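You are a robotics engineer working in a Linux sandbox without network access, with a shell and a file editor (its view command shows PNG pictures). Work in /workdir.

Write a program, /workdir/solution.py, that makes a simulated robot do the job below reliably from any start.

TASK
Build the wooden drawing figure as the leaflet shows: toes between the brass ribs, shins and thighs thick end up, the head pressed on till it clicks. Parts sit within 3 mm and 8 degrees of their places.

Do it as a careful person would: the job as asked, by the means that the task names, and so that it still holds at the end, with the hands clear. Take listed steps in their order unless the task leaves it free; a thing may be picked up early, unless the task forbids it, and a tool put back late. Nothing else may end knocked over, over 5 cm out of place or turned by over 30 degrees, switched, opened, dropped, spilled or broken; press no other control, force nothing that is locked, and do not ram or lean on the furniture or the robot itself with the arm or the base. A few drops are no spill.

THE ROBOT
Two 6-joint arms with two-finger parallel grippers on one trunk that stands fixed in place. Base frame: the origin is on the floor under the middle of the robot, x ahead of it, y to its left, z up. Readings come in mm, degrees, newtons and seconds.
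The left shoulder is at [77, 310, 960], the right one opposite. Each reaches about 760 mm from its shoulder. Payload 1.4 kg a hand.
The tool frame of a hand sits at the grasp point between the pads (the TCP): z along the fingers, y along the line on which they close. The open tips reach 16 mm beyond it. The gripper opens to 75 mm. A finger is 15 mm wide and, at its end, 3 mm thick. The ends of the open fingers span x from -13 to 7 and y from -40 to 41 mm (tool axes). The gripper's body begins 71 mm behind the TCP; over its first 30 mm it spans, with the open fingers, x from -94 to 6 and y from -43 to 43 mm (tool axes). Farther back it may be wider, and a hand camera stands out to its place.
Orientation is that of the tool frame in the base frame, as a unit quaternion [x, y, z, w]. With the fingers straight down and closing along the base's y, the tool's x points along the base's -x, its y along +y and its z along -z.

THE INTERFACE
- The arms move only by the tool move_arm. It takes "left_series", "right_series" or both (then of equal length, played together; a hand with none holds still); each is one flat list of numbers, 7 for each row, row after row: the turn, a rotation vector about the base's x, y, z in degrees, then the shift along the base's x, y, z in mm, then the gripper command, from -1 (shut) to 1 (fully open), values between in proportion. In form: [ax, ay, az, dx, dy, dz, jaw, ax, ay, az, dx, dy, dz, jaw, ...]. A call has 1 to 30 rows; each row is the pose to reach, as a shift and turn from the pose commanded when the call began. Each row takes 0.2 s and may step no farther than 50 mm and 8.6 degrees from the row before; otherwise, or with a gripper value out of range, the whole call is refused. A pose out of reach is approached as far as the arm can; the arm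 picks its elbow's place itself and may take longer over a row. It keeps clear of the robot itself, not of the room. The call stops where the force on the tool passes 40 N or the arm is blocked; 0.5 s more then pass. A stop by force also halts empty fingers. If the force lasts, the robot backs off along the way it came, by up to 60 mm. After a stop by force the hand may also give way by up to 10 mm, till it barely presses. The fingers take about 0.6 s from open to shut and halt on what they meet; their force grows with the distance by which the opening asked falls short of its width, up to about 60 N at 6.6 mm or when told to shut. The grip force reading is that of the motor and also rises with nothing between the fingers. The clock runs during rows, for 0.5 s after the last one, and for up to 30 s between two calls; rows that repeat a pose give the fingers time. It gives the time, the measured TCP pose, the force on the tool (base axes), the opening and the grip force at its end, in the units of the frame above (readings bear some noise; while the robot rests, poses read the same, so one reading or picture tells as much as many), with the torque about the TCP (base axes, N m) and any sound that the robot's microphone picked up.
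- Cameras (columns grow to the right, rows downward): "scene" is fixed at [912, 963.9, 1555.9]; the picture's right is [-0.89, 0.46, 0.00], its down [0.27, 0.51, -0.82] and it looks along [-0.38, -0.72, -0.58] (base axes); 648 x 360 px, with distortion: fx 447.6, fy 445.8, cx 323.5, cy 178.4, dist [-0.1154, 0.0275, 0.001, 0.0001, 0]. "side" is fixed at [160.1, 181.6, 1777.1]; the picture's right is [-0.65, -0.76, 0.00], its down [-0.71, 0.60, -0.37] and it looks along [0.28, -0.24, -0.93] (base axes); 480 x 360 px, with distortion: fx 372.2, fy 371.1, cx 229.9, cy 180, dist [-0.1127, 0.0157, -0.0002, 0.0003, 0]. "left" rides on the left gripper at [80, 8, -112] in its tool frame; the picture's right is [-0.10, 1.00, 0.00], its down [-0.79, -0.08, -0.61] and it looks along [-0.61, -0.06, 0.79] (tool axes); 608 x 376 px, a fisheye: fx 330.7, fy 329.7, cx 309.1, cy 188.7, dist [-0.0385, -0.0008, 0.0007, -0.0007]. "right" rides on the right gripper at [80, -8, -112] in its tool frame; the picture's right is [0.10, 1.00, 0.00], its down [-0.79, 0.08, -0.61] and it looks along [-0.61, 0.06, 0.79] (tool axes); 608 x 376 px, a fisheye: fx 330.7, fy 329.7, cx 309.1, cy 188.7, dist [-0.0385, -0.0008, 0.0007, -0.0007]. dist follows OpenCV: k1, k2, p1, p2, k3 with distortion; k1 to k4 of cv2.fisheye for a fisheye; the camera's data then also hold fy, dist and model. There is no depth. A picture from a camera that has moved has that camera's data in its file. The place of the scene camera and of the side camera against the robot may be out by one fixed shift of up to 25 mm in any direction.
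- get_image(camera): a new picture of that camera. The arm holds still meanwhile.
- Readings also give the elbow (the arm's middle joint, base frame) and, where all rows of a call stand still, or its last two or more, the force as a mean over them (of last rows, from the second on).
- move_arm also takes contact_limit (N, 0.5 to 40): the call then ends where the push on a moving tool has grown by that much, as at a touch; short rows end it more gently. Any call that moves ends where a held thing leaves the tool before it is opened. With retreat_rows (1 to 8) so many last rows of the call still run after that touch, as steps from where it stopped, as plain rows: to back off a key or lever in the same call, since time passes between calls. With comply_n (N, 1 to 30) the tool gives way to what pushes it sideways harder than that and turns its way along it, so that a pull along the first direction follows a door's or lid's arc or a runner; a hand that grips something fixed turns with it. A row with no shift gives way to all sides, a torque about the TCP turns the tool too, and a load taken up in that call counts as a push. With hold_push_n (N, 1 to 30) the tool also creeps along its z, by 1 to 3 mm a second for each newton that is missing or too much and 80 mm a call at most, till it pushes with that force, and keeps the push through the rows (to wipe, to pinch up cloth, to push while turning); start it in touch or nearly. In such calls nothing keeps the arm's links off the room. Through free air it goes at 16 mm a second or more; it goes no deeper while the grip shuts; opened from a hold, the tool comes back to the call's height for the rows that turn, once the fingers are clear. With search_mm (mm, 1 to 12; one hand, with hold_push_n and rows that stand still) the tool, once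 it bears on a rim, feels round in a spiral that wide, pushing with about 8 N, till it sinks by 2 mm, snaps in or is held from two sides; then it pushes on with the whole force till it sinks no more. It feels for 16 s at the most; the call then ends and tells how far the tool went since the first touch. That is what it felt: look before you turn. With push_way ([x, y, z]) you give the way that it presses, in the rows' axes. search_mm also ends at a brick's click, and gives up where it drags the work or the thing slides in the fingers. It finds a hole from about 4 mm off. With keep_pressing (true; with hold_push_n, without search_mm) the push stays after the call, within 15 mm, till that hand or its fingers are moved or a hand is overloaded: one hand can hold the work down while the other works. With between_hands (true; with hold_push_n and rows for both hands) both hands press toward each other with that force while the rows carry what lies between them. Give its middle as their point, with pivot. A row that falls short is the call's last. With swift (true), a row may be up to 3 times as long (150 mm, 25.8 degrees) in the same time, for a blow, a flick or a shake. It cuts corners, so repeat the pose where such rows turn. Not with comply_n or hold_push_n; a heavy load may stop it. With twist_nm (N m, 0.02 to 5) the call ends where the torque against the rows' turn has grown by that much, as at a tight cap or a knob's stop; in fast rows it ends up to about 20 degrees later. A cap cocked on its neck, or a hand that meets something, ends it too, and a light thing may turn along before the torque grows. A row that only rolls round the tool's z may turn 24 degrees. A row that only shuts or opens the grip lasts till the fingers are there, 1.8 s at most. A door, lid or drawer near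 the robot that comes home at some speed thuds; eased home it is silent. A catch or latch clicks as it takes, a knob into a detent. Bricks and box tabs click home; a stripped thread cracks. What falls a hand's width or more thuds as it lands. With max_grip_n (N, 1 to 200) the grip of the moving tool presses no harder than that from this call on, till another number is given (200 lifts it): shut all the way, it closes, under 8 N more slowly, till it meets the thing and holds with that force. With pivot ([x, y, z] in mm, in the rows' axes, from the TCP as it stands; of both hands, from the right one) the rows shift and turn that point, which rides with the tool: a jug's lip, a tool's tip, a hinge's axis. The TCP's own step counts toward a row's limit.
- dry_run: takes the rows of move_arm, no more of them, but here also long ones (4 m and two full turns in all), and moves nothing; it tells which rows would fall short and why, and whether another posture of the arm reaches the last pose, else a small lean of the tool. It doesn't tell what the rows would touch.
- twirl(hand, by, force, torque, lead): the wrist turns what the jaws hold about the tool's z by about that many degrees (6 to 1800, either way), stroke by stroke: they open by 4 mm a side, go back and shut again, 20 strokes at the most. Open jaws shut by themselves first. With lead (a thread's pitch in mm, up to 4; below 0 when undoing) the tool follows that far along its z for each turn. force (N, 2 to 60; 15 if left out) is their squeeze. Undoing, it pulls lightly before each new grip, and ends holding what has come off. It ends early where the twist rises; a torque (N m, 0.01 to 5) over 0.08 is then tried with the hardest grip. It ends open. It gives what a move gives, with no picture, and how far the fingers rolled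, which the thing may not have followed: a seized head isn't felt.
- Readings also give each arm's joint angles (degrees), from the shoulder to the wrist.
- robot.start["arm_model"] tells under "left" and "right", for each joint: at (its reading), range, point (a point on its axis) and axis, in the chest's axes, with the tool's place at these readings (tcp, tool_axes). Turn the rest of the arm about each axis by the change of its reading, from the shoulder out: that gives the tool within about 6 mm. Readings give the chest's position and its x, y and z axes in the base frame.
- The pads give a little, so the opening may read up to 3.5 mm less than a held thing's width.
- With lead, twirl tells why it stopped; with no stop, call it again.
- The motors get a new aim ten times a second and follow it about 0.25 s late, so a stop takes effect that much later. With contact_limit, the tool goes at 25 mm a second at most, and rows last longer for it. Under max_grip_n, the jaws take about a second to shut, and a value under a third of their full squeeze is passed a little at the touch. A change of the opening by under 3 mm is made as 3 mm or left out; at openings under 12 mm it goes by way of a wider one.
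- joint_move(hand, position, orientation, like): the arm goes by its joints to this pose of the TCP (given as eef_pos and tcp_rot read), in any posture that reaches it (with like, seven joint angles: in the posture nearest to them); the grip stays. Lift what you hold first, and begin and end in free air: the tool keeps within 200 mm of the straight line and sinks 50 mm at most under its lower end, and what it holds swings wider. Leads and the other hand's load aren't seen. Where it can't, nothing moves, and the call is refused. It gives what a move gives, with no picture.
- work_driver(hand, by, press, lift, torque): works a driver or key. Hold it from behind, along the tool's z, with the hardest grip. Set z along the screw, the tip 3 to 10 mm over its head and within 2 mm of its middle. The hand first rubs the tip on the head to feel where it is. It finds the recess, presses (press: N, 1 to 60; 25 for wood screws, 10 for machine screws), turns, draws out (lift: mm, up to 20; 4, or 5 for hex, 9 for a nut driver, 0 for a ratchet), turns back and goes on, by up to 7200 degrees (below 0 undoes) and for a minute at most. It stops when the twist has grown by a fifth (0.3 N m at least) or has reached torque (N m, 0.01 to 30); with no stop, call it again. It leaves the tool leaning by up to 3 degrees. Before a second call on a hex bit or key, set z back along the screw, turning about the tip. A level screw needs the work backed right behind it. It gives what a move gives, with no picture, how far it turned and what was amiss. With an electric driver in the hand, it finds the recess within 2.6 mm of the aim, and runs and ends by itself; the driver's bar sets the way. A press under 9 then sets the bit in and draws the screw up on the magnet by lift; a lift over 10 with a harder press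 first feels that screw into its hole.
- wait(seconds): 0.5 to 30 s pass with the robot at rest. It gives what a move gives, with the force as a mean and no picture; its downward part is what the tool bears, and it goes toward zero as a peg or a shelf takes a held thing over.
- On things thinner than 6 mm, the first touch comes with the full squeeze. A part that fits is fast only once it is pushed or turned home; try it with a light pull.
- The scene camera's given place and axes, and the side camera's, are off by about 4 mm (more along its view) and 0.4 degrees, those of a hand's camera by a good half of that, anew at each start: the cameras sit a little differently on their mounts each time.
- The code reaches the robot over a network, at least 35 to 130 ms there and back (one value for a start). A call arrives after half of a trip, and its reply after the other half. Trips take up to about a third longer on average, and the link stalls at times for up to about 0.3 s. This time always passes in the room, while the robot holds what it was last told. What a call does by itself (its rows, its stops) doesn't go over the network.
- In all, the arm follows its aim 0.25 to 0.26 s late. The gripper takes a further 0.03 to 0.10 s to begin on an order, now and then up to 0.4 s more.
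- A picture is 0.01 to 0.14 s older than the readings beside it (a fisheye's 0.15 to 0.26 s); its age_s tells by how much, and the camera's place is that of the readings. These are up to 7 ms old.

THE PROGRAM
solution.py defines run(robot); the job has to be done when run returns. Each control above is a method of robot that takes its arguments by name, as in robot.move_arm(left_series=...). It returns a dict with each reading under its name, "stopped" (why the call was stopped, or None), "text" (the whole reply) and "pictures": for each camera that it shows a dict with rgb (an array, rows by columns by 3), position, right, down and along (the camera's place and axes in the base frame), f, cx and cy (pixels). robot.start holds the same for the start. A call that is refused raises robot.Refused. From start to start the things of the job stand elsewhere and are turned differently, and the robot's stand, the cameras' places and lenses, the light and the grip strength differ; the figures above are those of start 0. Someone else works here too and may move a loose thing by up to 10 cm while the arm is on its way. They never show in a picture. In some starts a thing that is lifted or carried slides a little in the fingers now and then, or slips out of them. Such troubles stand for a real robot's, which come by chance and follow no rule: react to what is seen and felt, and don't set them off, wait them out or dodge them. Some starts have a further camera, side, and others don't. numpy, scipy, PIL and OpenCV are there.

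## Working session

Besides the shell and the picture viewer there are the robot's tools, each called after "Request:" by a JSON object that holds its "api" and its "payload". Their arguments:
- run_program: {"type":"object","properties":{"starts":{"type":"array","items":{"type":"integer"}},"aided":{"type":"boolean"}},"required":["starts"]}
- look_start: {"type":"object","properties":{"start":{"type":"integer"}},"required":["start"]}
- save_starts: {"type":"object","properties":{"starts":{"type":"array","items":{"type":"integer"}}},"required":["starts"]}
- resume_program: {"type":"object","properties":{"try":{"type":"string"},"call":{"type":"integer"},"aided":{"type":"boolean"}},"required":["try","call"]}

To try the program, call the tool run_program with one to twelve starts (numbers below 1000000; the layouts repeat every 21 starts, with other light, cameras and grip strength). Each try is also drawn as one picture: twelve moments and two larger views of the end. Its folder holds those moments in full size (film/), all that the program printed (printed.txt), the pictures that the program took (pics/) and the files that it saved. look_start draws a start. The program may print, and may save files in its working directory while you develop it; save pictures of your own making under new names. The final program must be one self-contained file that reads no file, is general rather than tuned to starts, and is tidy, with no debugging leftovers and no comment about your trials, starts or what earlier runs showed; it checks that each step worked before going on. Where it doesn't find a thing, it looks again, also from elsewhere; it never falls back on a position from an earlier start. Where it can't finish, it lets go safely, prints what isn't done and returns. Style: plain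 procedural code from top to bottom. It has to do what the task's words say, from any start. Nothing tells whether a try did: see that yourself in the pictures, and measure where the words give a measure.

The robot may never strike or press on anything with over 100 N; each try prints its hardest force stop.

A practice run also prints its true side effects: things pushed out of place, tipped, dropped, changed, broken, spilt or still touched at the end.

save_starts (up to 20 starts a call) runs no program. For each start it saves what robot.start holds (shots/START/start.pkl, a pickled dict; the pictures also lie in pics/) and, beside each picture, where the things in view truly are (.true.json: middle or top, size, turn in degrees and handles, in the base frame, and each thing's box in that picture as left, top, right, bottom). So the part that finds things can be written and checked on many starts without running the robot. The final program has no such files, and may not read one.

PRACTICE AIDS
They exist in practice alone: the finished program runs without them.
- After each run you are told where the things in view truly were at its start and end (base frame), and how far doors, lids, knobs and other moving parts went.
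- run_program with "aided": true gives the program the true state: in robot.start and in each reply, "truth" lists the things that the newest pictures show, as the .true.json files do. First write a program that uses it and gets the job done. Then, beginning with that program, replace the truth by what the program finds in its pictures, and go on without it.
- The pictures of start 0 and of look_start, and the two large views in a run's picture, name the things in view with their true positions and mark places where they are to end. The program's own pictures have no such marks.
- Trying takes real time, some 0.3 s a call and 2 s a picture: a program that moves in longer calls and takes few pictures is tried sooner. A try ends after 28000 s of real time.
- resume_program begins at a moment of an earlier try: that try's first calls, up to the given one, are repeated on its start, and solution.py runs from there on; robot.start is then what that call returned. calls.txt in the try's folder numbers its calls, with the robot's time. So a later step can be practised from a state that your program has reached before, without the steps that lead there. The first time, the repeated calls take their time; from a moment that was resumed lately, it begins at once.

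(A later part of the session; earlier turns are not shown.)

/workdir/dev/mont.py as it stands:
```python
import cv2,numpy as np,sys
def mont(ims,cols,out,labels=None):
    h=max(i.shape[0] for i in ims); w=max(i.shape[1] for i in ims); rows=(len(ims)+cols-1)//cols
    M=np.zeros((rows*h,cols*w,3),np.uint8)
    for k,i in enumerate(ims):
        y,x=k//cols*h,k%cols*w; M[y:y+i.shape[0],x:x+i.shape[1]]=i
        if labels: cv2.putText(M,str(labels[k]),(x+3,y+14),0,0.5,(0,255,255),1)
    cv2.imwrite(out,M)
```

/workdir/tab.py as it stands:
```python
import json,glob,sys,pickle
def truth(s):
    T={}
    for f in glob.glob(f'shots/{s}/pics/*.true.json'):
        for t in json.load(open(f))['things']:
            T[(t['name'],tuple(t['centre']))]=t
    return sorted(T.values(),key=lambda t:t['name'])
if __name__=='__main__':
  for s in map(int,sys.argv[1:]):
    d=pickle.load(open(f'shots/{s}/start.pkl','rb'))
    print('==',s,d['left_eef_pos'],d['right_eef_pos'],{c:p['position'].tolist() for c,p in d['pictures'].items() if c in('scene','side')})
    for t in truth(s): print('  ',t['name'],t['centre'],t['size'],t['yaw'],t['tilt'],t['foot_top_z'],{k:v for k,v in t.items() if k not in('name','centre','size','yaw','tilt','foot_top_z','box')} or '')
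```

```bash
cd /workdir && ls runs | tail -12; cat dev/tap.py; cat dev/bi.py; grep -nE "PRINT|!!|TAPERR" runs/042_start67/trace.txt | head -30
```

```text
040_start19
041_start44
041_start45
041_start46
041_start48
041_start50
042_start54
042_start55
042_start57
042_start59
042_start67
tmp


import pickle as _pickle, time as _time, traceback as _tb, os as _os
np.set_printoptions(precision=1, suppress=True, linewidth=200)
class _TooLong(Exception): pass
class _Tap:
    def __init__(s, r):
        s.r = r; s.start = r.start; s.Refused = r.Refused; s.log = [('start', {}, s.slim(r.start))]
    def slim(s, r):
        return {**r, 'pictures': {c: {k: v for k, v in p.items() if k != 'rgb'} for c, p in r.get('pictures', {}).items()}}
    def __getattr__(s, name):
        def call(**k):
            if len(s.log) > 2600: raise _TooLong()
            try: r = getattr(s.r, name)(**k)
            except s.Refused as e:
                s.log.append((name, k, str(e))); raise
            s.log.append((name, k, s.slim(r)))
            if name != 'get_image':
                odd = [l for l in ("" if name == "dry_run" else r["text"]).split('\n') if any(w in l.lower() for w in ('sound', 'heard', 'click', 'thud', 'short by', 'stopped', 'left the'))]
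                if r.get("stopped") or odd: _say("   !!", r["stopped"], ' / '.join(odd)[:200])
            return r
        return call
_OUT = open('trace.txt', 'w'); _CPU = {}
def _say(*a): print('%4d' % len(TAP.log), *a, file=_OUT, flush=True)
def _crop(v, items, others, X, half, size=200):
    z = unit(X - v.T[:3, 3]); x = unit(np.cross(z, UP)); y = np.cross(z, x); g = np.linspace(-half, half, size)
    im = cv2.remap(np.ascontiguousarray(v.rgb[..., ::-1]), project(v, X + g[None, :, None] * x + g[:, None, None] * y).astype(np.float32), None, cv2.INTER_CUBIC)
    for it in items:
        D = outline_of([it], v, others)[0] - v.T[:3, 3]; D = D / (D @ z)[:, None] * norm(X - v.T[:3, 3])
        for a, b in zip(D @ x, D @ y):
            if abs(a) < half and abs(b) < half: cv2.circle(im, (int(round((a / half + 1) / 2 * (size - 1) * 4)), int(round((b / half + 1) / 2 * (size - 1) * 4))), 2, (255, 0, 255), -1, cv2.LINE_AA, 2)
    return im
def _wrap(name, after=None, before=None):
    f = globals()[name]
    def g(*a, **k):
        try:
            if before: before(*a, **k)
        except Exception: _say('TAPERR', _tb.format_exc()[-200:])
        t = _time.process_time()
        try: r = f(*a, **k)
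        finally: _CPU[name] = _CPU.get(name, 0) + _time.process_time() - t
        try:
            if after: after(r, *a, **k)
        except Exception: _say('TAPERR', _tb.format_exc()[-200:])
        return r
    globals()[name] = g
def _pitch(T): return np.degrees(np.arccos(np.clip(-T[2, 2], -1, 1))) * (1 if T[2, 0] < 0 else -1)
_agreement = agreement
def _conf(r, group, views, others):
    import sys
    fr = sys._getframe(2); who = fr.f_code.co_name
    if who in ('first_look', '<genexpr>'): return _say('  first', group[0].kind, round(r, 2))
    world = fr.f_locals['world']; item = group[0]
    _say(f'  {who} {item.kind} conf {r:.2f}', item.T[:3, 3], 'tilt %.1f hd %.1f' % (angle(item.T[:3, 2], UP), heading_of(item.T)), [round(100 * _agreement(group, [v], others)) for v in views])
    held = [a.held for a in world.arms if a.held]
    if who != 'fit_figure' or r < 0.35:
        its = group + ([b for b in [world.stand] + world.built if b.kind in ('stand', 'pelvis', 'chest') and b is not item] if who in ('fit_hold', 'find_seated') else [])
        X = middle(item) - (8 * UP if held else 0)
        cv2.imwrite('v%04d_%s_%s.jpg' % (len(TAP.log), who, item.kind), np.hstack([_crop(v, its, others, X, max(item.form.radius * 1.1, 14) + (14 if held else 4)) for v in views]), [1, 92])
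def _slim(world):
    import copy
    memo = {id(a.robot): None for a in world.arms}
    for f in list(FORMS.values()) + list(FINGERS.values()) + [PALM, CAMERA]: memo[id(f)] = None
    for a in world.arms: memo[id(a.reply)] = None
    memo[id(world.marks)] = world.marks.astype(np.float16)
    for st in STEPS:
        for k, se in enumerate(st): memo[id(se)] = (next(n for n, x in enumerate(STEPS) if x is st), k)
    for it in world.loose + world.built + world.refuted + [a.held for a in world.arms if a.held]: memo[id(getattr(it, 'views', 0))] = None
    return copy.deepcopy(world, memo)
def _adv(world, seats, *a):
    _say('== advance', seats[0].kind, len(seats)); _pickle.dump(_slim(world), open('w%04d.pkl' % (len(TAP.log) - 1), 'wb'))
_wrap('agreement', _conf)
_wrap('calibrate', lambda r, *a: _say('  calibration', round(r, 2)))
_RAW = []
def _case(world, item, seat, views):
    _pickle.dump((_slim(world), [(n, k) for n, st in enumerate(STEPS) for k, se in enumerate(st) if se is seat][0], [{k: x for k, x in vars(v).items() if k in ('rgb', 'T', 'hand', 'width', 'f', 'centre', 'dist', 'free')} for v in views]), open('h%04d_%s.pkl' % (len(TAP.log), item.kind), 'wb'))
_wrap('fit_hold', before=_case)
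_wrap('advance', before=_adv)
_wrap('take', before=lambda w, p: _say(f' take {p.item.kind} {p.arm.name} pitch {_pitch(p.start):.0f}>{_pitch(p.end):.0f} w {p.grip.width} stop {p.stop:.0f} cost {p.cost:.1f}', 'seat' if p.seat else 'REST', p.end[:3, 3]),
      after=lambda r, w, p: _say('  width %.1f' % p.arm.width))
_wrap('glide', lambda r, arm, *P, **k: _say('   glide to z %.1f miss' % P[-1][2, 3], r))
def _si(world, p): world._old = p.item.in_hand
_wrap('sight_in', before=_si, after=lambda r, w, p: _say('  in hand', carry(p.item.in_hand, p.item.form.middle) - carry(w._old, p.item.form.middle), turn_of(p.item.in_hand @ inv(w._old)), 'off', r[1] - p.seat.lift * UP, turn_of(p.item.T @ inv(r[0] @ p.item.in_hand))))
_wrap('check_seat', lambda r, w, it: _say('  SEAT' if it.checked else '  NUDGED', it.kind), before=lambda w, it: _pickle.dump(_slim(w), open('w%04d.pkl' % (len(TAP.log) - 1), 'wb')))
_wrap('find_seated', lambda r, w, it: _say('  seated %s h %.1f twist %.1f base %.1f crooked %.2f facing %.1f' % (it.kind, r, twist(w, it), twist(w, base_of(w, it.seat)), crookedness(w, it), facing(w))))
_wrap('plan_nudge', lambda p, w, it: p and _say(f' nudge {it.kind} {p.arm.name} pitch {_pitch(p.start):.0f} cost {p.cost:.1f}', (p.end - p.start)[:3, 3]))
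_wrap('recover', before=lambda w: _say('== recover'))
_wrap('take_stock', lambda r, w, v: _say('  STOCK', len(v), w.stand.T[:3, 3], round(heading_of(w.stand.T)), [(i.kind, *middle(i)[:2].round().astype(int).tolist(), round(getattr(i, 'score', 0))) for i in w.loose]))
_wrap('set_down', before=lambda w, p: _say(' set_down', p.arm.name, p.end[:3, 3]))
_wrap('press_on', before=lambda w, p: _say(f' press {p.arm.name} pitch {_pitch(p.end):.0f}'))
_wrap('thread', before=lambda w, p: _say(f' thread {p.item.kind} {p.arm.name} pitch {_pitch(p.end):.0f} stop {p.stop:.0f}'))
_print = print
def print(*a, **k):
    _print(*a, **k)
    if not k: _say('** PRINT', *a)
for _n in ('route', 'look', 'fit', 'search', 'plan_move', 'first_look', 'photograph'): _wrap(_n)
_run = run
def run(robot):
    global TAP
    TAP = _Tap(robot); t = _time.time()
    try: _run(TAP)
    except Exception: _say(_tb.format_exc()); print(_tb.format_exc()[-300:])
    import resource; _say('mem', resource.getrusage(resource.RUSAGE_SELF).ru_maxrss // 1024)
    _pickle.dump(TAP.log, open('log.pkl', 'wb')); _say('real %.0f cpu %.0f' % (_time.time() - t, _time.process_time()), {k: round(v) for k, v in _CPU.items()})
def _load(robot, path):
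    global WORLD
    WORLD = w = _pickle.load(open(path, 'rb'))
    for it in w.mats + w.leaflets + w.fixed + [w.stand] + w.built + w.loose + [a.held for a in w.arms if a.held]: it.form = FORMS[it.kind]
    for it in w.built + w.loose: it.seat = it.seat and STEPS[it.seat[0]][it.seat[1]]
    w.marks = np.float32(w.marks)
    for it in w.refuted: it.form = FORMS[it.kind]
    for a in w.arms: a.robot = robot; a.reply = robot.start
    return w
import sys,re; sys.path[:0]=['dev']
from rep import *
m=build(); tot=0
for f in sorted(glob.glob('runs/03[678]*/trace.txt')+glob.glob('runs/04*/trace.txt')):
    run=f.split('/')[1]; L=open(f).read().split('\n'); log=None
    for i,l in enumerate(L):
        if ' thread ' in l:
            k=i+1; G=[]; IH=[]; tot+=1
            while k<len(L) and 'fit_figure' not in L[k][:0] and 'find_seated' not in L[k] and '== ' not in L[k] and 'PRINT' not in L[k]:
                if 'in hand' in L[k]: G=[]; IH.append(L[k].split(']')[1]); off=L[k].split('off')[1]; nh=int(L[k][:4])
                if 'glide' in L[k]: G.append([int(L[k][:4])]+[float(x) for x in re.findall(r'-?\d+\.?\d*',L[k].split('to z')[1])])
                k+=1
            if len(G)>1 and G[-2][4]>5 and 'find_seated' in L[k]:
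                log=log or pickle.load(open(f'runs/{run}/log.pkl','rb'))
                hs=glob.glob(f'runs/{run}/h{nh:04d}*.pkl')
                if not hs: continue
                w=pickle.load(open(hs[0],'rb'))[0]
                for it in w.mats + w.leaflets + w.fixed + [w.stand] + w.built + w.loose: it.form = m.FORMS[it.kind]
                arm=w.arms['right' in l]; m.take_readings(arm,log[G[-2][0]-1][2]); S=m.body(arm,m.joints_now(arm)[None],arm.width)
                g=sorted((round(m.gaps([s],[o])[0],1),n,o.kind) for s,n in zip(S,['f1','f2','palm','cam','wrist','fore']) for o in m.standing(w))[:1]
                print(run,l[13:],'z',G[-2][1],'miss',G[-2][2:],g,'turns',*IH,'off',off)
print(tot)
35: 134    !! None heard: thud
78: 212    !! None heard: thud
85: 227 ** PRINT Setback: the foot doesn't sit right
88: 231 ** PRINT Setback: no grip gets a foot to its place
91: 233 ** PRINT Setback: no grip gets a foot to its place
97: 323 ** PRINT Setback: no grip gets a foot to its place
100: 325 ** PRINT Setback: no grip gets a foot to its place
103: 327 ** PRINT Setback: no grip gets a foot to its place
109: 417 ** PRINT Setback: no grip gets a foot to its place
112: 419 ** PRINT Setback: no grip gets a foot to its place
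115: 421 ** PRINT Setback: no grip gets a foot to its place
116: 421 ** PRINT Not done: foot, shin, shin, ball, ball, thigh, thigh, ball, ball, pelvis, waist, chest, arm, arm, head not in place.
```

```bash
cd /workdir && cat src/a_geom.py | head -140
```

```text
from contextlib import suppress
from functools import cache
from itertools import islice, product
from types import SimpleNamespace

import cv2
import numpy as np
from scipy import ndimage, sparse
from scipy.spatial import ConvexHull
from scipy.spatial.transform import Rotation


# ---------------------------------------------------------------- poses (4 x 4, mm and degrees)

UP = np.array([0.0, 0.0, 1.0])


def changed(record, **changes):
    return SimpleNamespace(**vars(record) | changes)


def unit(v):
    return v / (np.linalg.norm(v, axis=-1, keepdims=True) + 1e-12)


def pose(place=(0, 0, 0), turn=(0, 0, 0)):
    """A pose from a place and a rotation vector; either may be a stack."""
    place, turn = np.broadcast_arrays(np.array(place, float), np.array(turn, float))
    T = np.zeros(place.shape[:-1] + (4, 4))
    T[..., :3, :3] = Rotation.from_rotvec(turn.reshape(-1, 3), degrees=True).as_matrix().reshape(T[..., :3, :3].shape)
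    T[..., :3, 3] = place
    T[..., 3, 3] = 1
    return T


def spin(axis, angle):
    return pose(turn=np.multiply.outer(np.array(angle, float), np.eye(3)["xyz".index(axis)]))


def raised(T, height):
    return pose(np.multiply.outer(np.array(height, float), UP)) @ T


def turned_about(point, turn, shift=(0, 0, 0)):
    return pose(np.add(point, shift), turn) @ pose(np.negative(point))


def turn_of(T):
    return Rotation.from_matrix(T[..., :3, :3]).as_rotvec(degrees=True)


def heading_of(T):
    return np.degrees(np.arctan2(T[..., 1, 0], T[..., 0, 0]))


def angle(a, b):
    return np.degrees(np.arccos(np.clip((unit(a) * unit(b)).sum(-1), -1, 1)))


def inv(T):
    return np.linalg.inv(T)


def carry(T, points):
    return np.asarray(points, float) @ np.swapaxes(T[..., :3, :3], -1, -2) + (T[..., :3, 3] if np.ndim(points) == 1 else T[..., None, :3, 3])


def norm(v):
    return np.linalg.norm(v, axis=-1)


# ---------------------------------------------------------------- shapes: unions of convex pieces

def lathe(*rings, at=(0, 0, 0), sides=16):
    """Corners of a turned piece; a ring is (z, radius) or (z, radius along x, radius along y)."""
    t = np.arange(sides) * 2 * np.pi / sides
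    return np.vstack([np.c_[r[1] * np.cos(t), r[-1] * np.sin(t), np.full(sides, r[0])] for r in rings]) + at


def bead(radius, height, at=(0, 0, 0)):
    return lathe(*[(z + height / 2, np.sqrt(radius ** 2 - z * z)) for z in np.linspace(-height / 2, height / 2, 7)], at=at)


def box(xs, ys, zs):
    return np.array([(x, y, z) for x in xs for y in ys for z in zs], float)


def pin(x, half, foot, top):
    return np.vstack([box((x - half, x + half), (-half, half), (foot, top - 4)), box((x - 0.8, x + 0.8), (-0.8, 0.8), [top])])


def shape(pieces, holes=(), step=2.0, crisp=True):
    """The faces' planes, and samples along the edges with the normals of their two faces. A hole is (x, z, radius);
    crisp: whether edges show between two faces that are both in sight."""
    edges, planes, volumes = [], [], []
    for corners in pieces:
        hull = ConvexHull(corners)
        volumes.append(hull.volume)
        planes.append(hull.equations[np.unique(hull.equations.round(3) + 0.0, axis=0, return_index=True)[1]])
        for face, side in np.argwhere(hull.neighbors > np.arange(len(hull.neighbors))[:, None]):
            n1, n2 = hull.equations[[face, hull.neighbors[face, side]], :3]
            a, b = corners[np.delete(hull.simplices[face], side)]
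            count = int(np.ceil(norm(b - a) / step)) if n1 @ n2 < 0.9999 else 0
            edges += [np.r_[a + (b - a) * (k + 0.5) / count, (b - a) / count, n1, n2] for k in range(count)]
    corners = np.vstack(pieces)
    middle = np.average([(piece.min(0) + piece.max(0)) / 2 for piece in pieces], 0, volumes)
    form = SimpleNamespace(planes=np.vstack(planes), first=np.cumsum([0] + [len(p) for p in planes[:-1]]), corners=corners,
                           bounds=(corners.min(0), corners.max(0)), pieces=pieces, holes=holes, middle=middle, radius=norm(corners - middle).max())
    edges = np.array(edges)
    form.cloud = edges[np.unique(np.round(edges[:, :3] / (1.3 * step)), axis=0, return_index=True)[1], :3]
    for n1, n2 in ((slice(6, 9), slice(9, 12)), (slice(9, 12), slice(6, 9))):
        beside = edges[:, :3] + 0.1 * edges[:, n1] - 0.4 * unit(edges[:, n2] - edges[:, n1] * (edges[:, n1] * edges[:, n2]).sum(1)[:, None])
        edges = edges[distance_to(form, beside) > 0]
    sharp = list(crisp & ((edges[:, 6:9] * edges[:, 9:12]).sum(1) < 0.8))
    for x, z, radius in holes:
        ring, side = lathe((z, radius), at=(x, 0, 0), sides=12), 1 if z else -1
        edges = np.vstack([edges] + [np.r_[(a + b) / 2, b - a, side * UP, side * UP] for a, b in zip(ring, np.roll(ring, 1, 0))])
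        sharp += [True] * len(ring)
    form.points, form.along, form.n1, form.n2, form.sharp = *np.split(edges, 4, axis=1), np.array(sharp)
    return form


def distance_to(form, points):
    """Signed distance of points (in the shape's frame) from the shape; a little short off its edges."""
    height = points @ form.planes[:, :3].T + form.planes[:, 3]
    return np.maximum.reduceat(height, form.first, axis=-1).min(-1)


def hidden_by(form, points, eye, margin):
    """Which points (in the shape's frame) the shape, grown by margin, hides from the eye."""
    normals, offsets = form.planes[:, :3], form.planes[:, 3] - margin
    a = points @ normals.T + offsets
    b = eye @ normals.T + offsets - a
    t = -a / np.where(np.abs(b) < 1e-9, 1e-9, b)
    enter = np.maximum.reduceat(np.where(b < 0, t, 0), form.first, axis=1)
    leave = np.minimum.reduceat(np.where(b < 0, 1, t), form.first, axis=1)
    return (np.maximum(enter, 0) < np.minimum(leave, 1)).any(1)


# ---------------------------------------------------------------- cameras and edge fitting
```

```bash
cd /workdir && sed -n 1,92p runs/042_start67/trace.txt | cut -c1-220; cat dev/rep.py
```

```text
  89   calibration 0.25
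  89   first mat 0.63
  89   first mat 0.62
  89   first leaflet 0.48
  89   first leaflet 0.56
  89   find_stand stand conf 0.59 [461.5 -85.7 726.2] tilt 0.3 hd -115.8 [55, 64, 43, 40, 58, 61, 65, 0, 56, 63, 55, 52, 55, 51]
  89   find_stand stand conf 0.05 [0. 0. 0.] tilt 0.0 hd 0.0 [0, 0, 0, 0, 0, 0, 4, 0, 0, 0, 8, 4, 0, 0]
  89   STOCK 28 [461.5 -85.7 726.2] -116 [('arm', 486, -321, 0), ('arm', 486, -389, 0), ('ball', 465, 86, 17), ('ball', 323, 135, 11), ('ball', 336, -66, 10), ('ball', 410, 319, 7), ('chest', 358, -382, 63), ('foot', 279
  89 == advance foot 2
  95   examine foot conf 0.65 [ 285.4 -213.3  726.6] tilt 0.7 hd -43.2 [67, 61]
  95  take foot right pitch 12>12 w 18 stop 108 cost 5.0 seat [448.  -99.7 763.6]
  99   reach_for foot conf 0.65 [ 285.4 -213.3  725.8] tilt 0.0 hd -43.0 [65]
 100    glide to z 759.3 miss [-0.7 -1.  -0.6]
 101    glide to z 755.3 miss [ 0.2 -0.4 -0.7]
 102    glide to z 751.3 miss [-0.6  0.1 -0.1]
 103    glide to z 746.3 miss [-1.1 -1.1  0.4]
 105    glide to z 786.3 miss [-0.4  0.7  0.4]
 105   width 16.5
 105  thread foot right pitch 12 stop 108
 117   fit_figure stand conf 0.63 [461.2 -86.3 726.3] tilt 0.4 hd -116.3 [64, 67, 55]
 117   fit_hold foot conf 0.58 [ 453.3 -101.6  915.1] tilt 3.1 hd -115.2 [57, 66, 46]
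 117   fit_hold foot conf 0.59 [ 453.4 -101.6  915.1] tilt 3.2 hd -115.1 [57, 66, 46]
 117   in hand [ 0.6  0.1 -0.8] [-3.2  1.   0.2] off [ 1.3  0.4 13.8] [ 3.1 -0.3  0.9]
 118    glide to z 931.3 miss [-0.4  0.   1.4]
 119    glide to z 927.3 miss [ 0.2  0.2 -0.9]
 120    glide to z 923.3 miss [0.1 0.2 0.1]
 121    glide to z 916.8 miss [1.1 0.3 3.3]
 122    glide to z 910.8 miss [1.  0.5 0.6]
 131   fit_figure stand conf 0.61 [461.6 -85.9 727.9] tilt 0.6 hd -116.6 [64, 57, 59]
 131   fit_hold foot conf 0.55 [ 453.1 -102.3  891.6] tilt 4.0 hd -116.7 [59, 49, 42]
 131   fit_hold foot conf 0.55 [ 453.1 -102.3  891.6] tilt 3.9 hd -116.7 [59, 49, 42]
 131   in hand [-0.2 -0.1  0.4] [ 4.1 -0.1 -0.5] off [ -2.2  -0.4 -11.3] [-3.7  1.4 -0.4]
 132    glide to z 903.6 miss [-1.5 -0.2 -1.1]
 133    glide to z 873.6 miss [-1.1  0.1  0.1]
 134    !! None heard: thud
 135    glide to z 934.8 miss [-0.1 -0.5 -0.9]
 142   fit_figure stand conf 0.57 [461.6 -86.1 726.6] tilt 0.2 hd -116.4 [54, 61]
 142   find_seated foot conf 0.59 [ 454.4 -102.4  744.4] tilt 1.5 hd -114.9 [65, 53]
 142   seated foot h 0.2 twist 1.4 base -0.2 crooked 0.48 facing -116.3
 142   SEAT foot
 142 == advance foot 1
 150   examine foot conf 0.57 [433.5  38.3 732. ] tilt 36.0 hd 92.5 [60, 53]
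 150  take foot left pitch 18>18 w 45 stop 0 cost 31.2 REST [309.9   1.9 747.2]
 154   reach_for foot conf 0.54 [433.3  38.6 731.8] tilt 36.0 hd 93.0 [54]
 155    glide to z 762.1 miss [ 0.2 -0.7  0.2]
 156    glide to z 758.1 miss [-1.   1.2 -1.8]
 157    glide to z 754.1 miss [ 1.3 -0.7  0.4]
 158    glide to z 749.1 miss [-0.1 -1.9  1.6]
 160    glide to z 789.1 miss [-0.6  0.8  1. ]
 160   width 43.5
 160  set_down left [309.9   1.9 747.2]
 162    glide to z 757.2 miss [0.1 0.3 0.2]
 163    glide to z 746.2 miss [-0.7  0.4  2.2]
 165    glide to z 787.2 miss [-0.8 -0.5  0.5]
 165 == advance foot 1
 173   examine foot conf 0.59 [313.8 -10.9 726.8] tilt 0.1 hd -157.4 [58, 58]
 173  take foot right pitch -30>-30 w 18 stop 12 cost 3.3 seat [459.1 -64.8 761.9]
 178   reach_for foot conf 0.65 [313.9 -10.8 726.2] tilt 0.0 hd -157.3 [65]
 179    glide to z 757.4 miss [-1.8 -2.3 -0.9]
 180    glide to z 753.4 miss [ 0.6  2.7 -0.6]
 181    glide to z 749.4 miss [ 0.6  0.1 -1.6]
 182    glide to z 744.4 miss [1.8 3.6 3.1]
 184    glide to z 784.4 miss [-0.1 -0.8  0.3]
 184   width 16.2
 184  thread foot right pitch -30 stop 12
 196   fit_figure stand conf 0.61 [461.6 -87.  726.6] tilt 0.3 hd -116.1 [62, 59, 62]
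 196   fit_hold foot conf 0.64 [472.6 -67.9 913.1] tilt 5.3 hd -114.5 [69, 56, 41]
 196   in hand [-0.  -0.6  0.1] [ 5.6 -1.1  0.6] off [ 3.1  1.5 11.5] [ 5.  -1.7  1.8]
 197    glide to z 932.8 miss [ 0.3  0.2 -0.7]
 198    glide to z 928.8 miss [-0.  -0.   0.6]
 199    glide to z 924.8 miss [ 0.2 -0.2  0. ]
 200    glide to z 918.3 miss [-0.6 -0.3  0.2]
 201    glide to z 912.3 miss [-0.1  0.2  0. ]
 210   fit_figure stand conf 0.59 [461.  -85.8 726.3] tilt 0.4 hd -116.8 [67, 53, 53]
 210   fit_hold foot conf 0.52 [470.2 -67.8 891.9] tilt 5.6 hd -113.9 [59, 32, 42]
 210   in hand [ 0.2 -0.5 -0.2] [6.1 0.4 0.9] off [ 1.1  0.9 -9.4] [ 4.8 -2.8  2.4]
 211    glide to z 896.6 miss [ 1.5 -1.   8.7]
 212    !! None heard: thud
 213    glide to z 936.3 miss [ 0.2  0.6 -1.3]
 220   fit_figure stand conf 0.56 [461.3 -86.5 726.3] tilt 0.1 hd -115.6 [57, 54]
 220   find_seated foot conf 0.66 [468.4 -69.8 745.4] tilt 5.5 hd -76.9 [73, 55]
 227   fit_figure stand conf 0.58 [460.9 -86.3 726.4] tilt 0.2 hd -115.4 [56, 54, 64, 60]
 227   find_seated foot conf 0.53 [467.6 -69.7 745.2] tilt 6.4 hd -77.2 [45, 58]
 227   seated foot h 1.4 twist 39.0 base 0.7 crooked 8.67 facing -116.1
 227 ** PRINT Setback: the foot doesn't sit right
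 227 == recover
 231 == advance foot 1
 231 ** PRINT Setback: no grip gets a foot to its place
 231 == recover
 233 == advance foot 1
 233 ** PRINT Setback: no grip gets a foot to its place
 233 == recover
import sys,pickle,os,glob,json,time,importlib
import numpy as np, cv2
os.chdir('/workdir'); sys.path[:0]=['/workdir','/workdir/dev']
np.set_printoptions(precision=2,suppress=True,linewidth=200)
from mont import mont
from tab import truth
def build(files=None):
    import types
    src=''.join(open(f).read() for f in (files or sorted(glob.glob('src/*.py'))))
    path=f'/tmp/m{os.getpid()}.py'; open(path,'w').write(src); m=types.ModuleType('m'); sys.modules['m']=m; exec(compile(src,path,'exec'),m.__dict__); return m
class Done(BaseException): pass
class Replay:
    class Refused(Exception): pass
    def __init__(s,run):
        s.dir=glob.glob(f'runs/{run}')[0]; s.log=pickle.load(open(s.dir+'/log.pkl','rb')); s.start=s.log[0][2]; s.i=0
        s.pics=sorted([f for f in glob.glob(s.dir+'/pics/*.png') if not os.path.basename(f).startswith('000')],key=lambda f:int(os.path.basename(f).split('_')[0])); s.np=0
    def __getattr__(s,name):
        if name.startswith('__'): raise AttributeError
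        def call(**k):
            s.i+=1
            if s.i>=len(s.log) or s.log[s.i][0]!=name: raise Done(f'{s.i} {name}')
            r=s.log[s.i][2]
            if isinstance(r,str): raise s.Refused(r)
            if name=='get_image':
                c=k['camera']; f=s.pics[s.np]; s.np+=1
                if c not in f: raise Done(f'{s.i} camera')
                r={**r,'pictures':{c:{**r['pictures'][c],'rgb':np.ascontiguousarray(cv2.imread(f)[...,::-1])}}}
            return r
        return call
def overlay(m,v,items,X,half,size=300):
    z=m.unit(X-v.T[:3,3]); x=m.unit(np.cross(z,m.UP)); y=np.cross(z,x); g=np.linspace(-half,half,size)
    im=cv2.remap(np.ascontiguousarray(v.rgb[...,::-1]),m.project(v,X+g[None,:,None]*x+g[:,None,None]*y).astype(np.float32),None,cv2.INTER_CUBIC)
    for form,T in items:
        P=m.outline(form,T,v)[0]; rim=np.ones(len(P)); D=P-v.T[:3,3]; D=D/(D@z)[:,None]*m.norm(X-v.T[:3,3])
        for a,b,r in zip(D@x,D@y,rim):
            if abs(a)<half and abs(b)<half: cv2.circle(im,(int(round((a/half+1)/2*(size-1)*4)),int(round((b/half+1)/2*(size-1)*4))),3,(255,0,255) if r else (255,255,0),-1,cv2.LINE_AA,2)
    return im
def top(m,v,z=730,res=1.,box=(200,900,-650,720)):
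    X,Y=np.meshgrid(np.arange(box[1],box[0],-res),np.arange(box[3],box[2],-res),indexing='ij'); uv=m.project(v,np.dstack([X,Y,np.full_like(X,z)])).astype(np.float32)
    return cv2.remap(np.ascontiguousarray(v.rgb[...,::-1]),uv,None,cv2.INTER_LINEAR),cv2.remap(m.open_pixels(v),uv,None,cv2.INTER_NEAREST)
def load(m,s):
    arms,views,P=pickle.load(open(f'dev/cal{s}.pkl','rb'))
    for v in views: v.tones=m.tones(v.rgb); v.edges=m.edge_field(v.tones); v.free=m.open_pixels(v); v.fields={}; v.known=[]; v.other_hand=[]; v.arm.view=v
    return arms,views,P
KIND={'figure stand':'stand','large waist ball':'waist','small joint ball':'ball','wooden arm':'arm','wooden chest':'chest','wooden foot':'foot','wooden pelvis':'pelvis','wooden shin':'shin','wooden thigh':'thigh'}
def true_things(m,s):
    out=[]
    for t in truth(s):
        k=KIND[t['name']]; f=m.FORMS[k]; T=m.pose(t['centre'])@m.spin('z',t['yaw'])@m.pose(-(f.corners.min(0)+f.corners.max(0))/2); it=m.thing(k,T); it.tilt=t['tilt']; it.c=np.array(t['centre']); it.yaw=t['yaw']; out.append(it)
    return out

def draw(m,v,items,k=1):
    im=cv2.resize(np.ascontiguousarray(v.rgb[...,::-1]),None,fx=k,fy=k,interpolation=cv2.INTER_CUBIC)
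    for it in items:
        for p in m.outline_of([it],v,[])[1]: cv2.circle(im,tuple(int(round(c*4)) for c in (p+.5)*k-.5),2,(255,0,255),-1,cv2.LINE_AA,2)
    return np.ascontiguousarray(im[::-1,::-1])
def box_middle(m,it): return m.carry(it.T,(it.form.corners.min(0)+it.form.corners.max(0))/2)
def loaddet(m,s):
    arms,views,w,C=pickle.load(open(f'dev/det{s}.pkl','rb'))
    for v in views: v.tones=m.tones(v.rgb); v.edges=m.edge_field(v.tones); v.fields={}; v.known=[]; v.other_hand=[]; v.arm.view=v
    for it in C+w.mats+w.leaflets+[w.stand]: it.form=m.FORMS[it.kind]; it.margin=0.3
    TT=[x for x in true_things(m,s)]
    A=[(x.c[:2],box_middle(m,it)[:2]) for it in C for x in TT if x.kind==it.kind and x.kind in('thigh','shin','chest','pelvis','waist') and it.score>15 and m.norm((box_middle(m,it)-x.c)[:2])<40]
    M=cv2.estimateAffinePartial2D(*map(np.array,zip(*A)))[0]
    for x in TT:
        c=np.r_[M@np.r_[x.c[:2],1],x.c[2]-730+w.table]; x.T=m.turned_about(x.c,(0,0,np.degrees(np.arctan2(M[1,0],M[0,0]))),c-x.c)@x.T; x.c0=x.c; x.c=c
    return arms,views,w,C,TT
def offline_world(m,s):
    arms,views,w,C,TT=loaddet(m,s); w.arms=arms; w.stand_seen=[w.stand.T]; w.built=[]; w.loose=[]; w.fixed=[]; w.vacated=[]; w.marks=pickle.load(open(f"dev/marks{s}.pkl","rb"))
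    for k in sorted(set(m.KIT)-{'arm'}): w.loose+=[c for c in C if c.kind==k][:m.KIT.count(k)]
    rack=[c for c in C if c.kind=='rack'][0]; w.fixed=[m.thing('holder',rack.T)]; w.loose+=[m.thing('arm',rack.T@T) for T in m.ON_RACK]
    for it in w.loose:
        x=min(TT,key=lambda x:m.norm(x.c-box_middle(m,it)))
        if x.kind==it.kind and x.tilt in(0,180): it.T=x.T; it.T[2,3]=m.surface(w,it.T[:2,3]) if it.kind!='foot' else it.T[2,3]
        elif it.kind!='arm':
            P=m.carry(it.T,it.form.corners); it.T=m.raised(it.T,(m.surface(w,P)-P[:,2]).max())
    for a in arms: a.read=m.for_side(a,m.HOME); a.held=None
    return w,views

def snapshot(m,run,n):
    d=glob.glob(f'runs/{run}')[0]; w=pickle.load(open(f'{d}/w{n:04d}.pkl','rb'))
    for it in w.mats + w.leaflets + w.fixed + [w.stand] + w.built + w.loose + w.refuted + [a.held for a in w.arms if a.held]: it.form = m.FORMS[it.kind]
    for it in w.built + w.loose: it.seat = it.seat and m.STEPS[it.seat[0]][it.seat[1]]
    if not hasattr(w,'stand_seen'): w.stand_seen=[w.stand.T]
    w.marks = np.float32(w.marks); return w
def views_between(m,run,w,a,b):
    R=Replay(run); out=[]; k=0
    for i,(name,kw,r) in enumerate(R.log):
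        if name=='get_image':
            if a<=i<=b:
                arm=w.arms[kw['camera']=='right']; arm.robot=R; keep=(arm.read,arm.width); R.i,R.np=i-2,k; out.append(m.photograph(arm)); out[-1].call=i; arm.read,arm.width=keep
            k+=1
    return out
```

```bash
cd /workdir && timeout 500 python3 dev/bi.py 2>&1 | cut -c1-260
```

```text
036_start12 foot left pitch 54 stop 84 z 863.9 miss [0.5, -1.0, 5.2] [(np.float64(4.9), 'f1', 'stand')] turns  [ 1.   2.3 -1.4  [-0.4  1.2 -5.7 off  [ -1.  -2. -10.] [-3.9  2.2  3.7]
036_start12 chest right pitch 54 stop 0 z 955.6 miss [1.2, 2.7, 6.2] [(np.float64(11.0), 'f1', 'pelvis')] turns  [-0.3 -0.  -0.1  [ 0.   0.7 -0.4  [ 0.6 -0.5  0.3  [-0.5 -0.2  0.  off  [ 0.3  0.1 -9.6] [0.3 0.2 0.6]
036_start13 chest right pitch 66 stop 0 z 1019.6 miss [1.6, -0.1, 6.9] [(np.float64(20.0), 'cam', 'arm')] turns  [ 0.5 -0.2 -0.6  [ 0.3 -0.4 -0.4 off  [  0.7  -0.1 -14.8] [-0.3 -0.1 -0.4]
036_start15 ball left pitch 54 stop 0 z 842.3 miss [-0.1, -0.9, 6.0] [(np.float64(3.6), 'f1', 'stand')] turns  [ 2.2 -2.3  1.6  [-3.3 -4.2  3.6 off  [ 1.  -0.4 -9.9] [-3.7 -5.5 -0. ]
036_start2 ball left pitch 48 stop 0 z 848.7 miss [0.7, -1.2, 9.1] [(np.float64(2.7), 'f2', 'stand')] turns  [-2.2 -2.7 -1.5  [-2.2  9.9 -0.1 off  [  0.7   1.3 -13.1] [6.7 7.5 0. ]
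037_start0 shin left pitch 60 stop 0 z 872.9 miss [3.8, -4.2, 24.4] [(np.float64(6.2), 'f2', 'stand')] turns  [1.3 2.9 0.2  [ 3.3 -1.4  1.4  [ 1.7 -3.  -4.1 off  [  0.2  -2.  -11. ] [-5.   1.6 -0. ]
037_start10 shin right pitch 60 stop 0 z 875.4 miss [1.2, 0.0, 8.3] [(np.float64(5.6), 'f1', 'stand')] turns  [-1.1  5.1 -0.7  [2.  0.1 1.5 off  [ 2.7 -0.1 -9.3] [ 0.5 -0.  -0. ]
037_start5 ball left pitch 48 stop 0 z 880.0 miss [-0.2, -0.4, 5.1] [(np.float64(5.6), 'f2', 'stand')] turns  [-0.9 -1.5 -3.7  [-1.6  7.6  0.8 off  [-0.6  0.7 -8.6] [6.2 4.5 0. ]
037_start7 waist right pitch 48 stop 8 z 959.5 miss [7.1, 2.4, 16.7] [(np.float64(7.0), 'f2', 'pelvis')] turns  [-3.9  5.1 -6.7  [-3.6  0.2  2.5 off  [ -0.3   0.3 -12. ] [ 3.5  2.4 -0. ]
038_start18 thigh left pitch 60 stop 0 z 877.4 miss [-0.3, -3.7, 20.9] [(np.float64(9.1), 'f1', 'stand')] turns  [-6.   2.6 -2.1  [-0.7  0.5  2.7 off  [  0.5  -0.  -11.3] [ 1.1 -2.6  0. ]
038_start19 waist right pitch 48 stop 8 z 930.0 miss [1.9, 2.7, 8.3] [(np.float64(4.3), 'f2', 'pelvis')] turns  [0.7 0.5 1.1  [ 1.9  7.6 -0.1 off  [ -2.2   0.5 -12.4] [-5.6  5.7 -0. ]
040_start11 shin left pitch 60 stop 0 z 873.8 miss [0.5, -1.5, 14.3] [(np.float64(6.2), 'f2', 'stand')] turns  [-3.7  3.   0.9  [-0.   0.3  0.6 off  [ 0.4  1.1 -9. ] [ 0.2 -0.8  0. ]
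040_start16 foot right pitch -30 stop 8 z 883.8 miss [-1.2, -0.4, 9.7] [(np.float64(4.2), 'f2', 'stand')] turns  [3.6 0.8 1.   [3.9 0.1 0.6 off  [-1.1  0.1 -6.1] [0.1 4.  1.3]
040_start16 thigh left pitch 60 stop 0 z 875.9 miss [0.6, 0.5, 14.9] [(np.float64(8.1), 'f1', 'stand')] turns  [ 2.6  1.2 -4.   [-0.5 -1.1  4.2 off  [  0.2   1.  -11.2] [ 3.9 -1.1 -0. ]
041_start45 ball right pitch 48 stop 0 z 878.2 miss [-1.4, 0.2, 6.6] [(np.float64(5.5), 'f2', 'stand')] turns  [-3.   6.  -2.1  [-0.2  0.2 -1.3 off  [ -0.9  -0.7 -10.9] [-0.3 -0.7  0. ]
041_start50 shin left pitch 60 stop 0 z 878.3 miss [0.2, -0.2, 12.8] [(np.float64(5.7), 'f2', 'stand')] turns  [ 1.1 -3.9 -3.7  [2.6 3.9 0.6 off  [-0.5  0.6 -8.8] [ 4.1  0.7 -0. ]
041_start50 ball left pitch 48 stop 40 z 852.8 miss [0.6, 0.4, 5.5] [(np.float64(3.8), 'f2', 'stand')] turns  [ 1.4 -4.6 -0.6  [-0.9 -0.5 -1.5 off  [ 0.8  1.5 -5.5] [-0.3 -0.7  0. ]
042_start54 shin left pitch 60 stop 0 z 847.6 miss [0.9, 0.9, 5.5] [(np.float64(5.0), 'f2', 'stand')] turns  [ 3.4  1.5 -1.9  [-1.   1.   0.4 off  [-0.3  0.5 -9.8] [ 0.7  0.9 -0. ]
042_start55 foot left pitch 54 stop 36 z 798.3 miss [2.0, -0.8, 12.5] [(np.float64(1.1), 'f1', 'stand')] turns  [-1.1 -4.2  0.3  [-0.   0.1  1.  off  [ 0.5 -0.6 -8.3] [ 0.6 -0.2 -0.5]
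042_start57 thigh left pitch 60 stop 0 z 876.5 miss [1.2, -0.4, 6.3] [(np.float64(9.9), 'f1', 'stand')] turns  [1.1 0.5 1.   [-1.3  0.1 -2.8 off  [-0.1  0.5 -8.5] [-1.1  0.9  0. ]
042_start57 ball left pitch 48 stop 4 z 883.3 miss [-1.6, -2.6, 15.5] [(np.float64(5.7), 'f2', 'stand')] turns  [-0.9 -1.8 -1.4  [4.8 3.9 5.8 off  [-0.8 -1.2 -9.5] [ 4.1  1.2 -0. ]
042_start67 foot right pitch -30 stop 12 z 896.6 miss [1.5, -1.0, 8.7] [(np.float64(4.8), 'f1', 'stand')] turns  [ 5.6 -1.1  0.6  [6.1 0.4 0.9 off  [ 1.1  0.9 -9.4] [ 4.8 -2.8  2.4]
440
```

```bash
cd /workdir && grep -l "_load(" dev/*.py; ls -t dev | head -20; cat dev/nu.py dev/nv.py; ls runs/042_start67 | grep -E "^w"; sed -n 225,234p runs/042_start67/calls.txt | cut -c1-160
```

```text
dev/t_cap.py
dev/tap.py
dev/x1.py
bi.py
nv.py
nu.py
fl.py
tap.py
rv.py
ru.py
body.py
rr.py
ex.py
fb.py
lg.py
lf.py
fa.py
hg.py
st2.py
st1.py
st0.py
rt.py
rs.py
import sys; sys.path[:0]=['dev']
from rep import *
m=build()
w=snapshot(m,'042_start67',230)
for a in w.arms: a.came_by=[]
f=[i for i in w.loose if i.seat][0]; w.loose=m.without_item(w.loose,f); w.built.append(f); print(m.twist(w,f))
for sb in (0,3):
  w.setbacks=sb
  for spot in [(0,-26,5.2),(0,-20,7),(0,-15,8),(0,-15,10),(0,-11,9),(0,-11,11)]:
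    m.NUDGES['foot']=([spot],0,2.3); t=time.time(); p=m.plan_nudge(w,f); print(sb,spot,p and (p.arm.name,round(p.cost,1),p.start[:3,2],(p.end-p.start)[:3,3]),round(time.time()-t,1),flush=True)
import sys; sys.path[:0]=['dev']
from rep import *
m=build(); globals().update({k:v for k,v in vars(m).items() if not k.startswith('__')})
w=snapshot(m,'042_start67',230)
item=[i for i in w.loose if i.seat][0]; w.loose=m.without_item(w.loose,item); w.built.append(item)
print(inv(w.stand.T)@item.T, inv(w.stand.T)@w.built[0].T, overlap(item,w.built[0]))
for spot in [(0,-26,5.2),(0,-15,8),(0,-11,11)]:
  for arm in w.arms:
    goal,shifts=thing('foot',settled(w,item.seat,True)),np.arange(45,0,-0.5)
    out = goal.T[:3, 0] * np.sign((carry(item.T, spot) - carry(goal.T, spot)) @ goal.T[:3, 0])
    costs = first_guess(w, arm, item, goal.T, pose(spot) @ TIPS[:, None], RISE, 1)[:, 0]; rows=[]
    for k in np.argsort(costs)[:np.isfinite(costs).sum()]:
        hands = pose(np.outer(shifts, out)) @ goal.T @ pose(spot) @ TIPS[k]
        touch, start = [(gaps(hand_solids(hands, 1), [part], 5.0) < gap).argmax() for part, gap in ((goal, 0), (item, 3.5))]
        at=distance_to(goal.form, carry(inv(goal.T) @ hands[touch], (0, 0, 12)))
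        S=hand_solids(hands[[start,touch]],1); S2=body(arm,joints_for(arm,hands[[start,touch]]),1)
        rows.append(np.r_[shifts[start],shifts[touch],at,gaps(S2,[w.built[0]]),gaps(S2,[w.stand]),(inv(goal.T)@hands[start])[:3,2],(inv(goal.T)@hands[start])[:3,1]])
    rows=np.array(rows); print(spot,arm.name,len(rows)); rows=rows[rows[:,2]<7.5]; print(rows[np.argsort(-rows[:,3:7].min(1))[:4]])
w0088.pkl
w0134.pkl
w0141.pkl
w0164.pkl
w0212.pkl
w0230.pkl
w0232.pkl
w0322.pkl
w0324.pkl
w0326.pkl
w0416.pkl
w0418.pkl
w0420.pkl
225 503.0 s wait
226 503.1 s get_image
227 523.4 s wait
228 524.4 s wait
229 532.7 s move_arm
230 536.9 s move_arm
231 541.9 s wait
232 543.0 s wait
233 548.2 s wait
234 549.2 s wait
```

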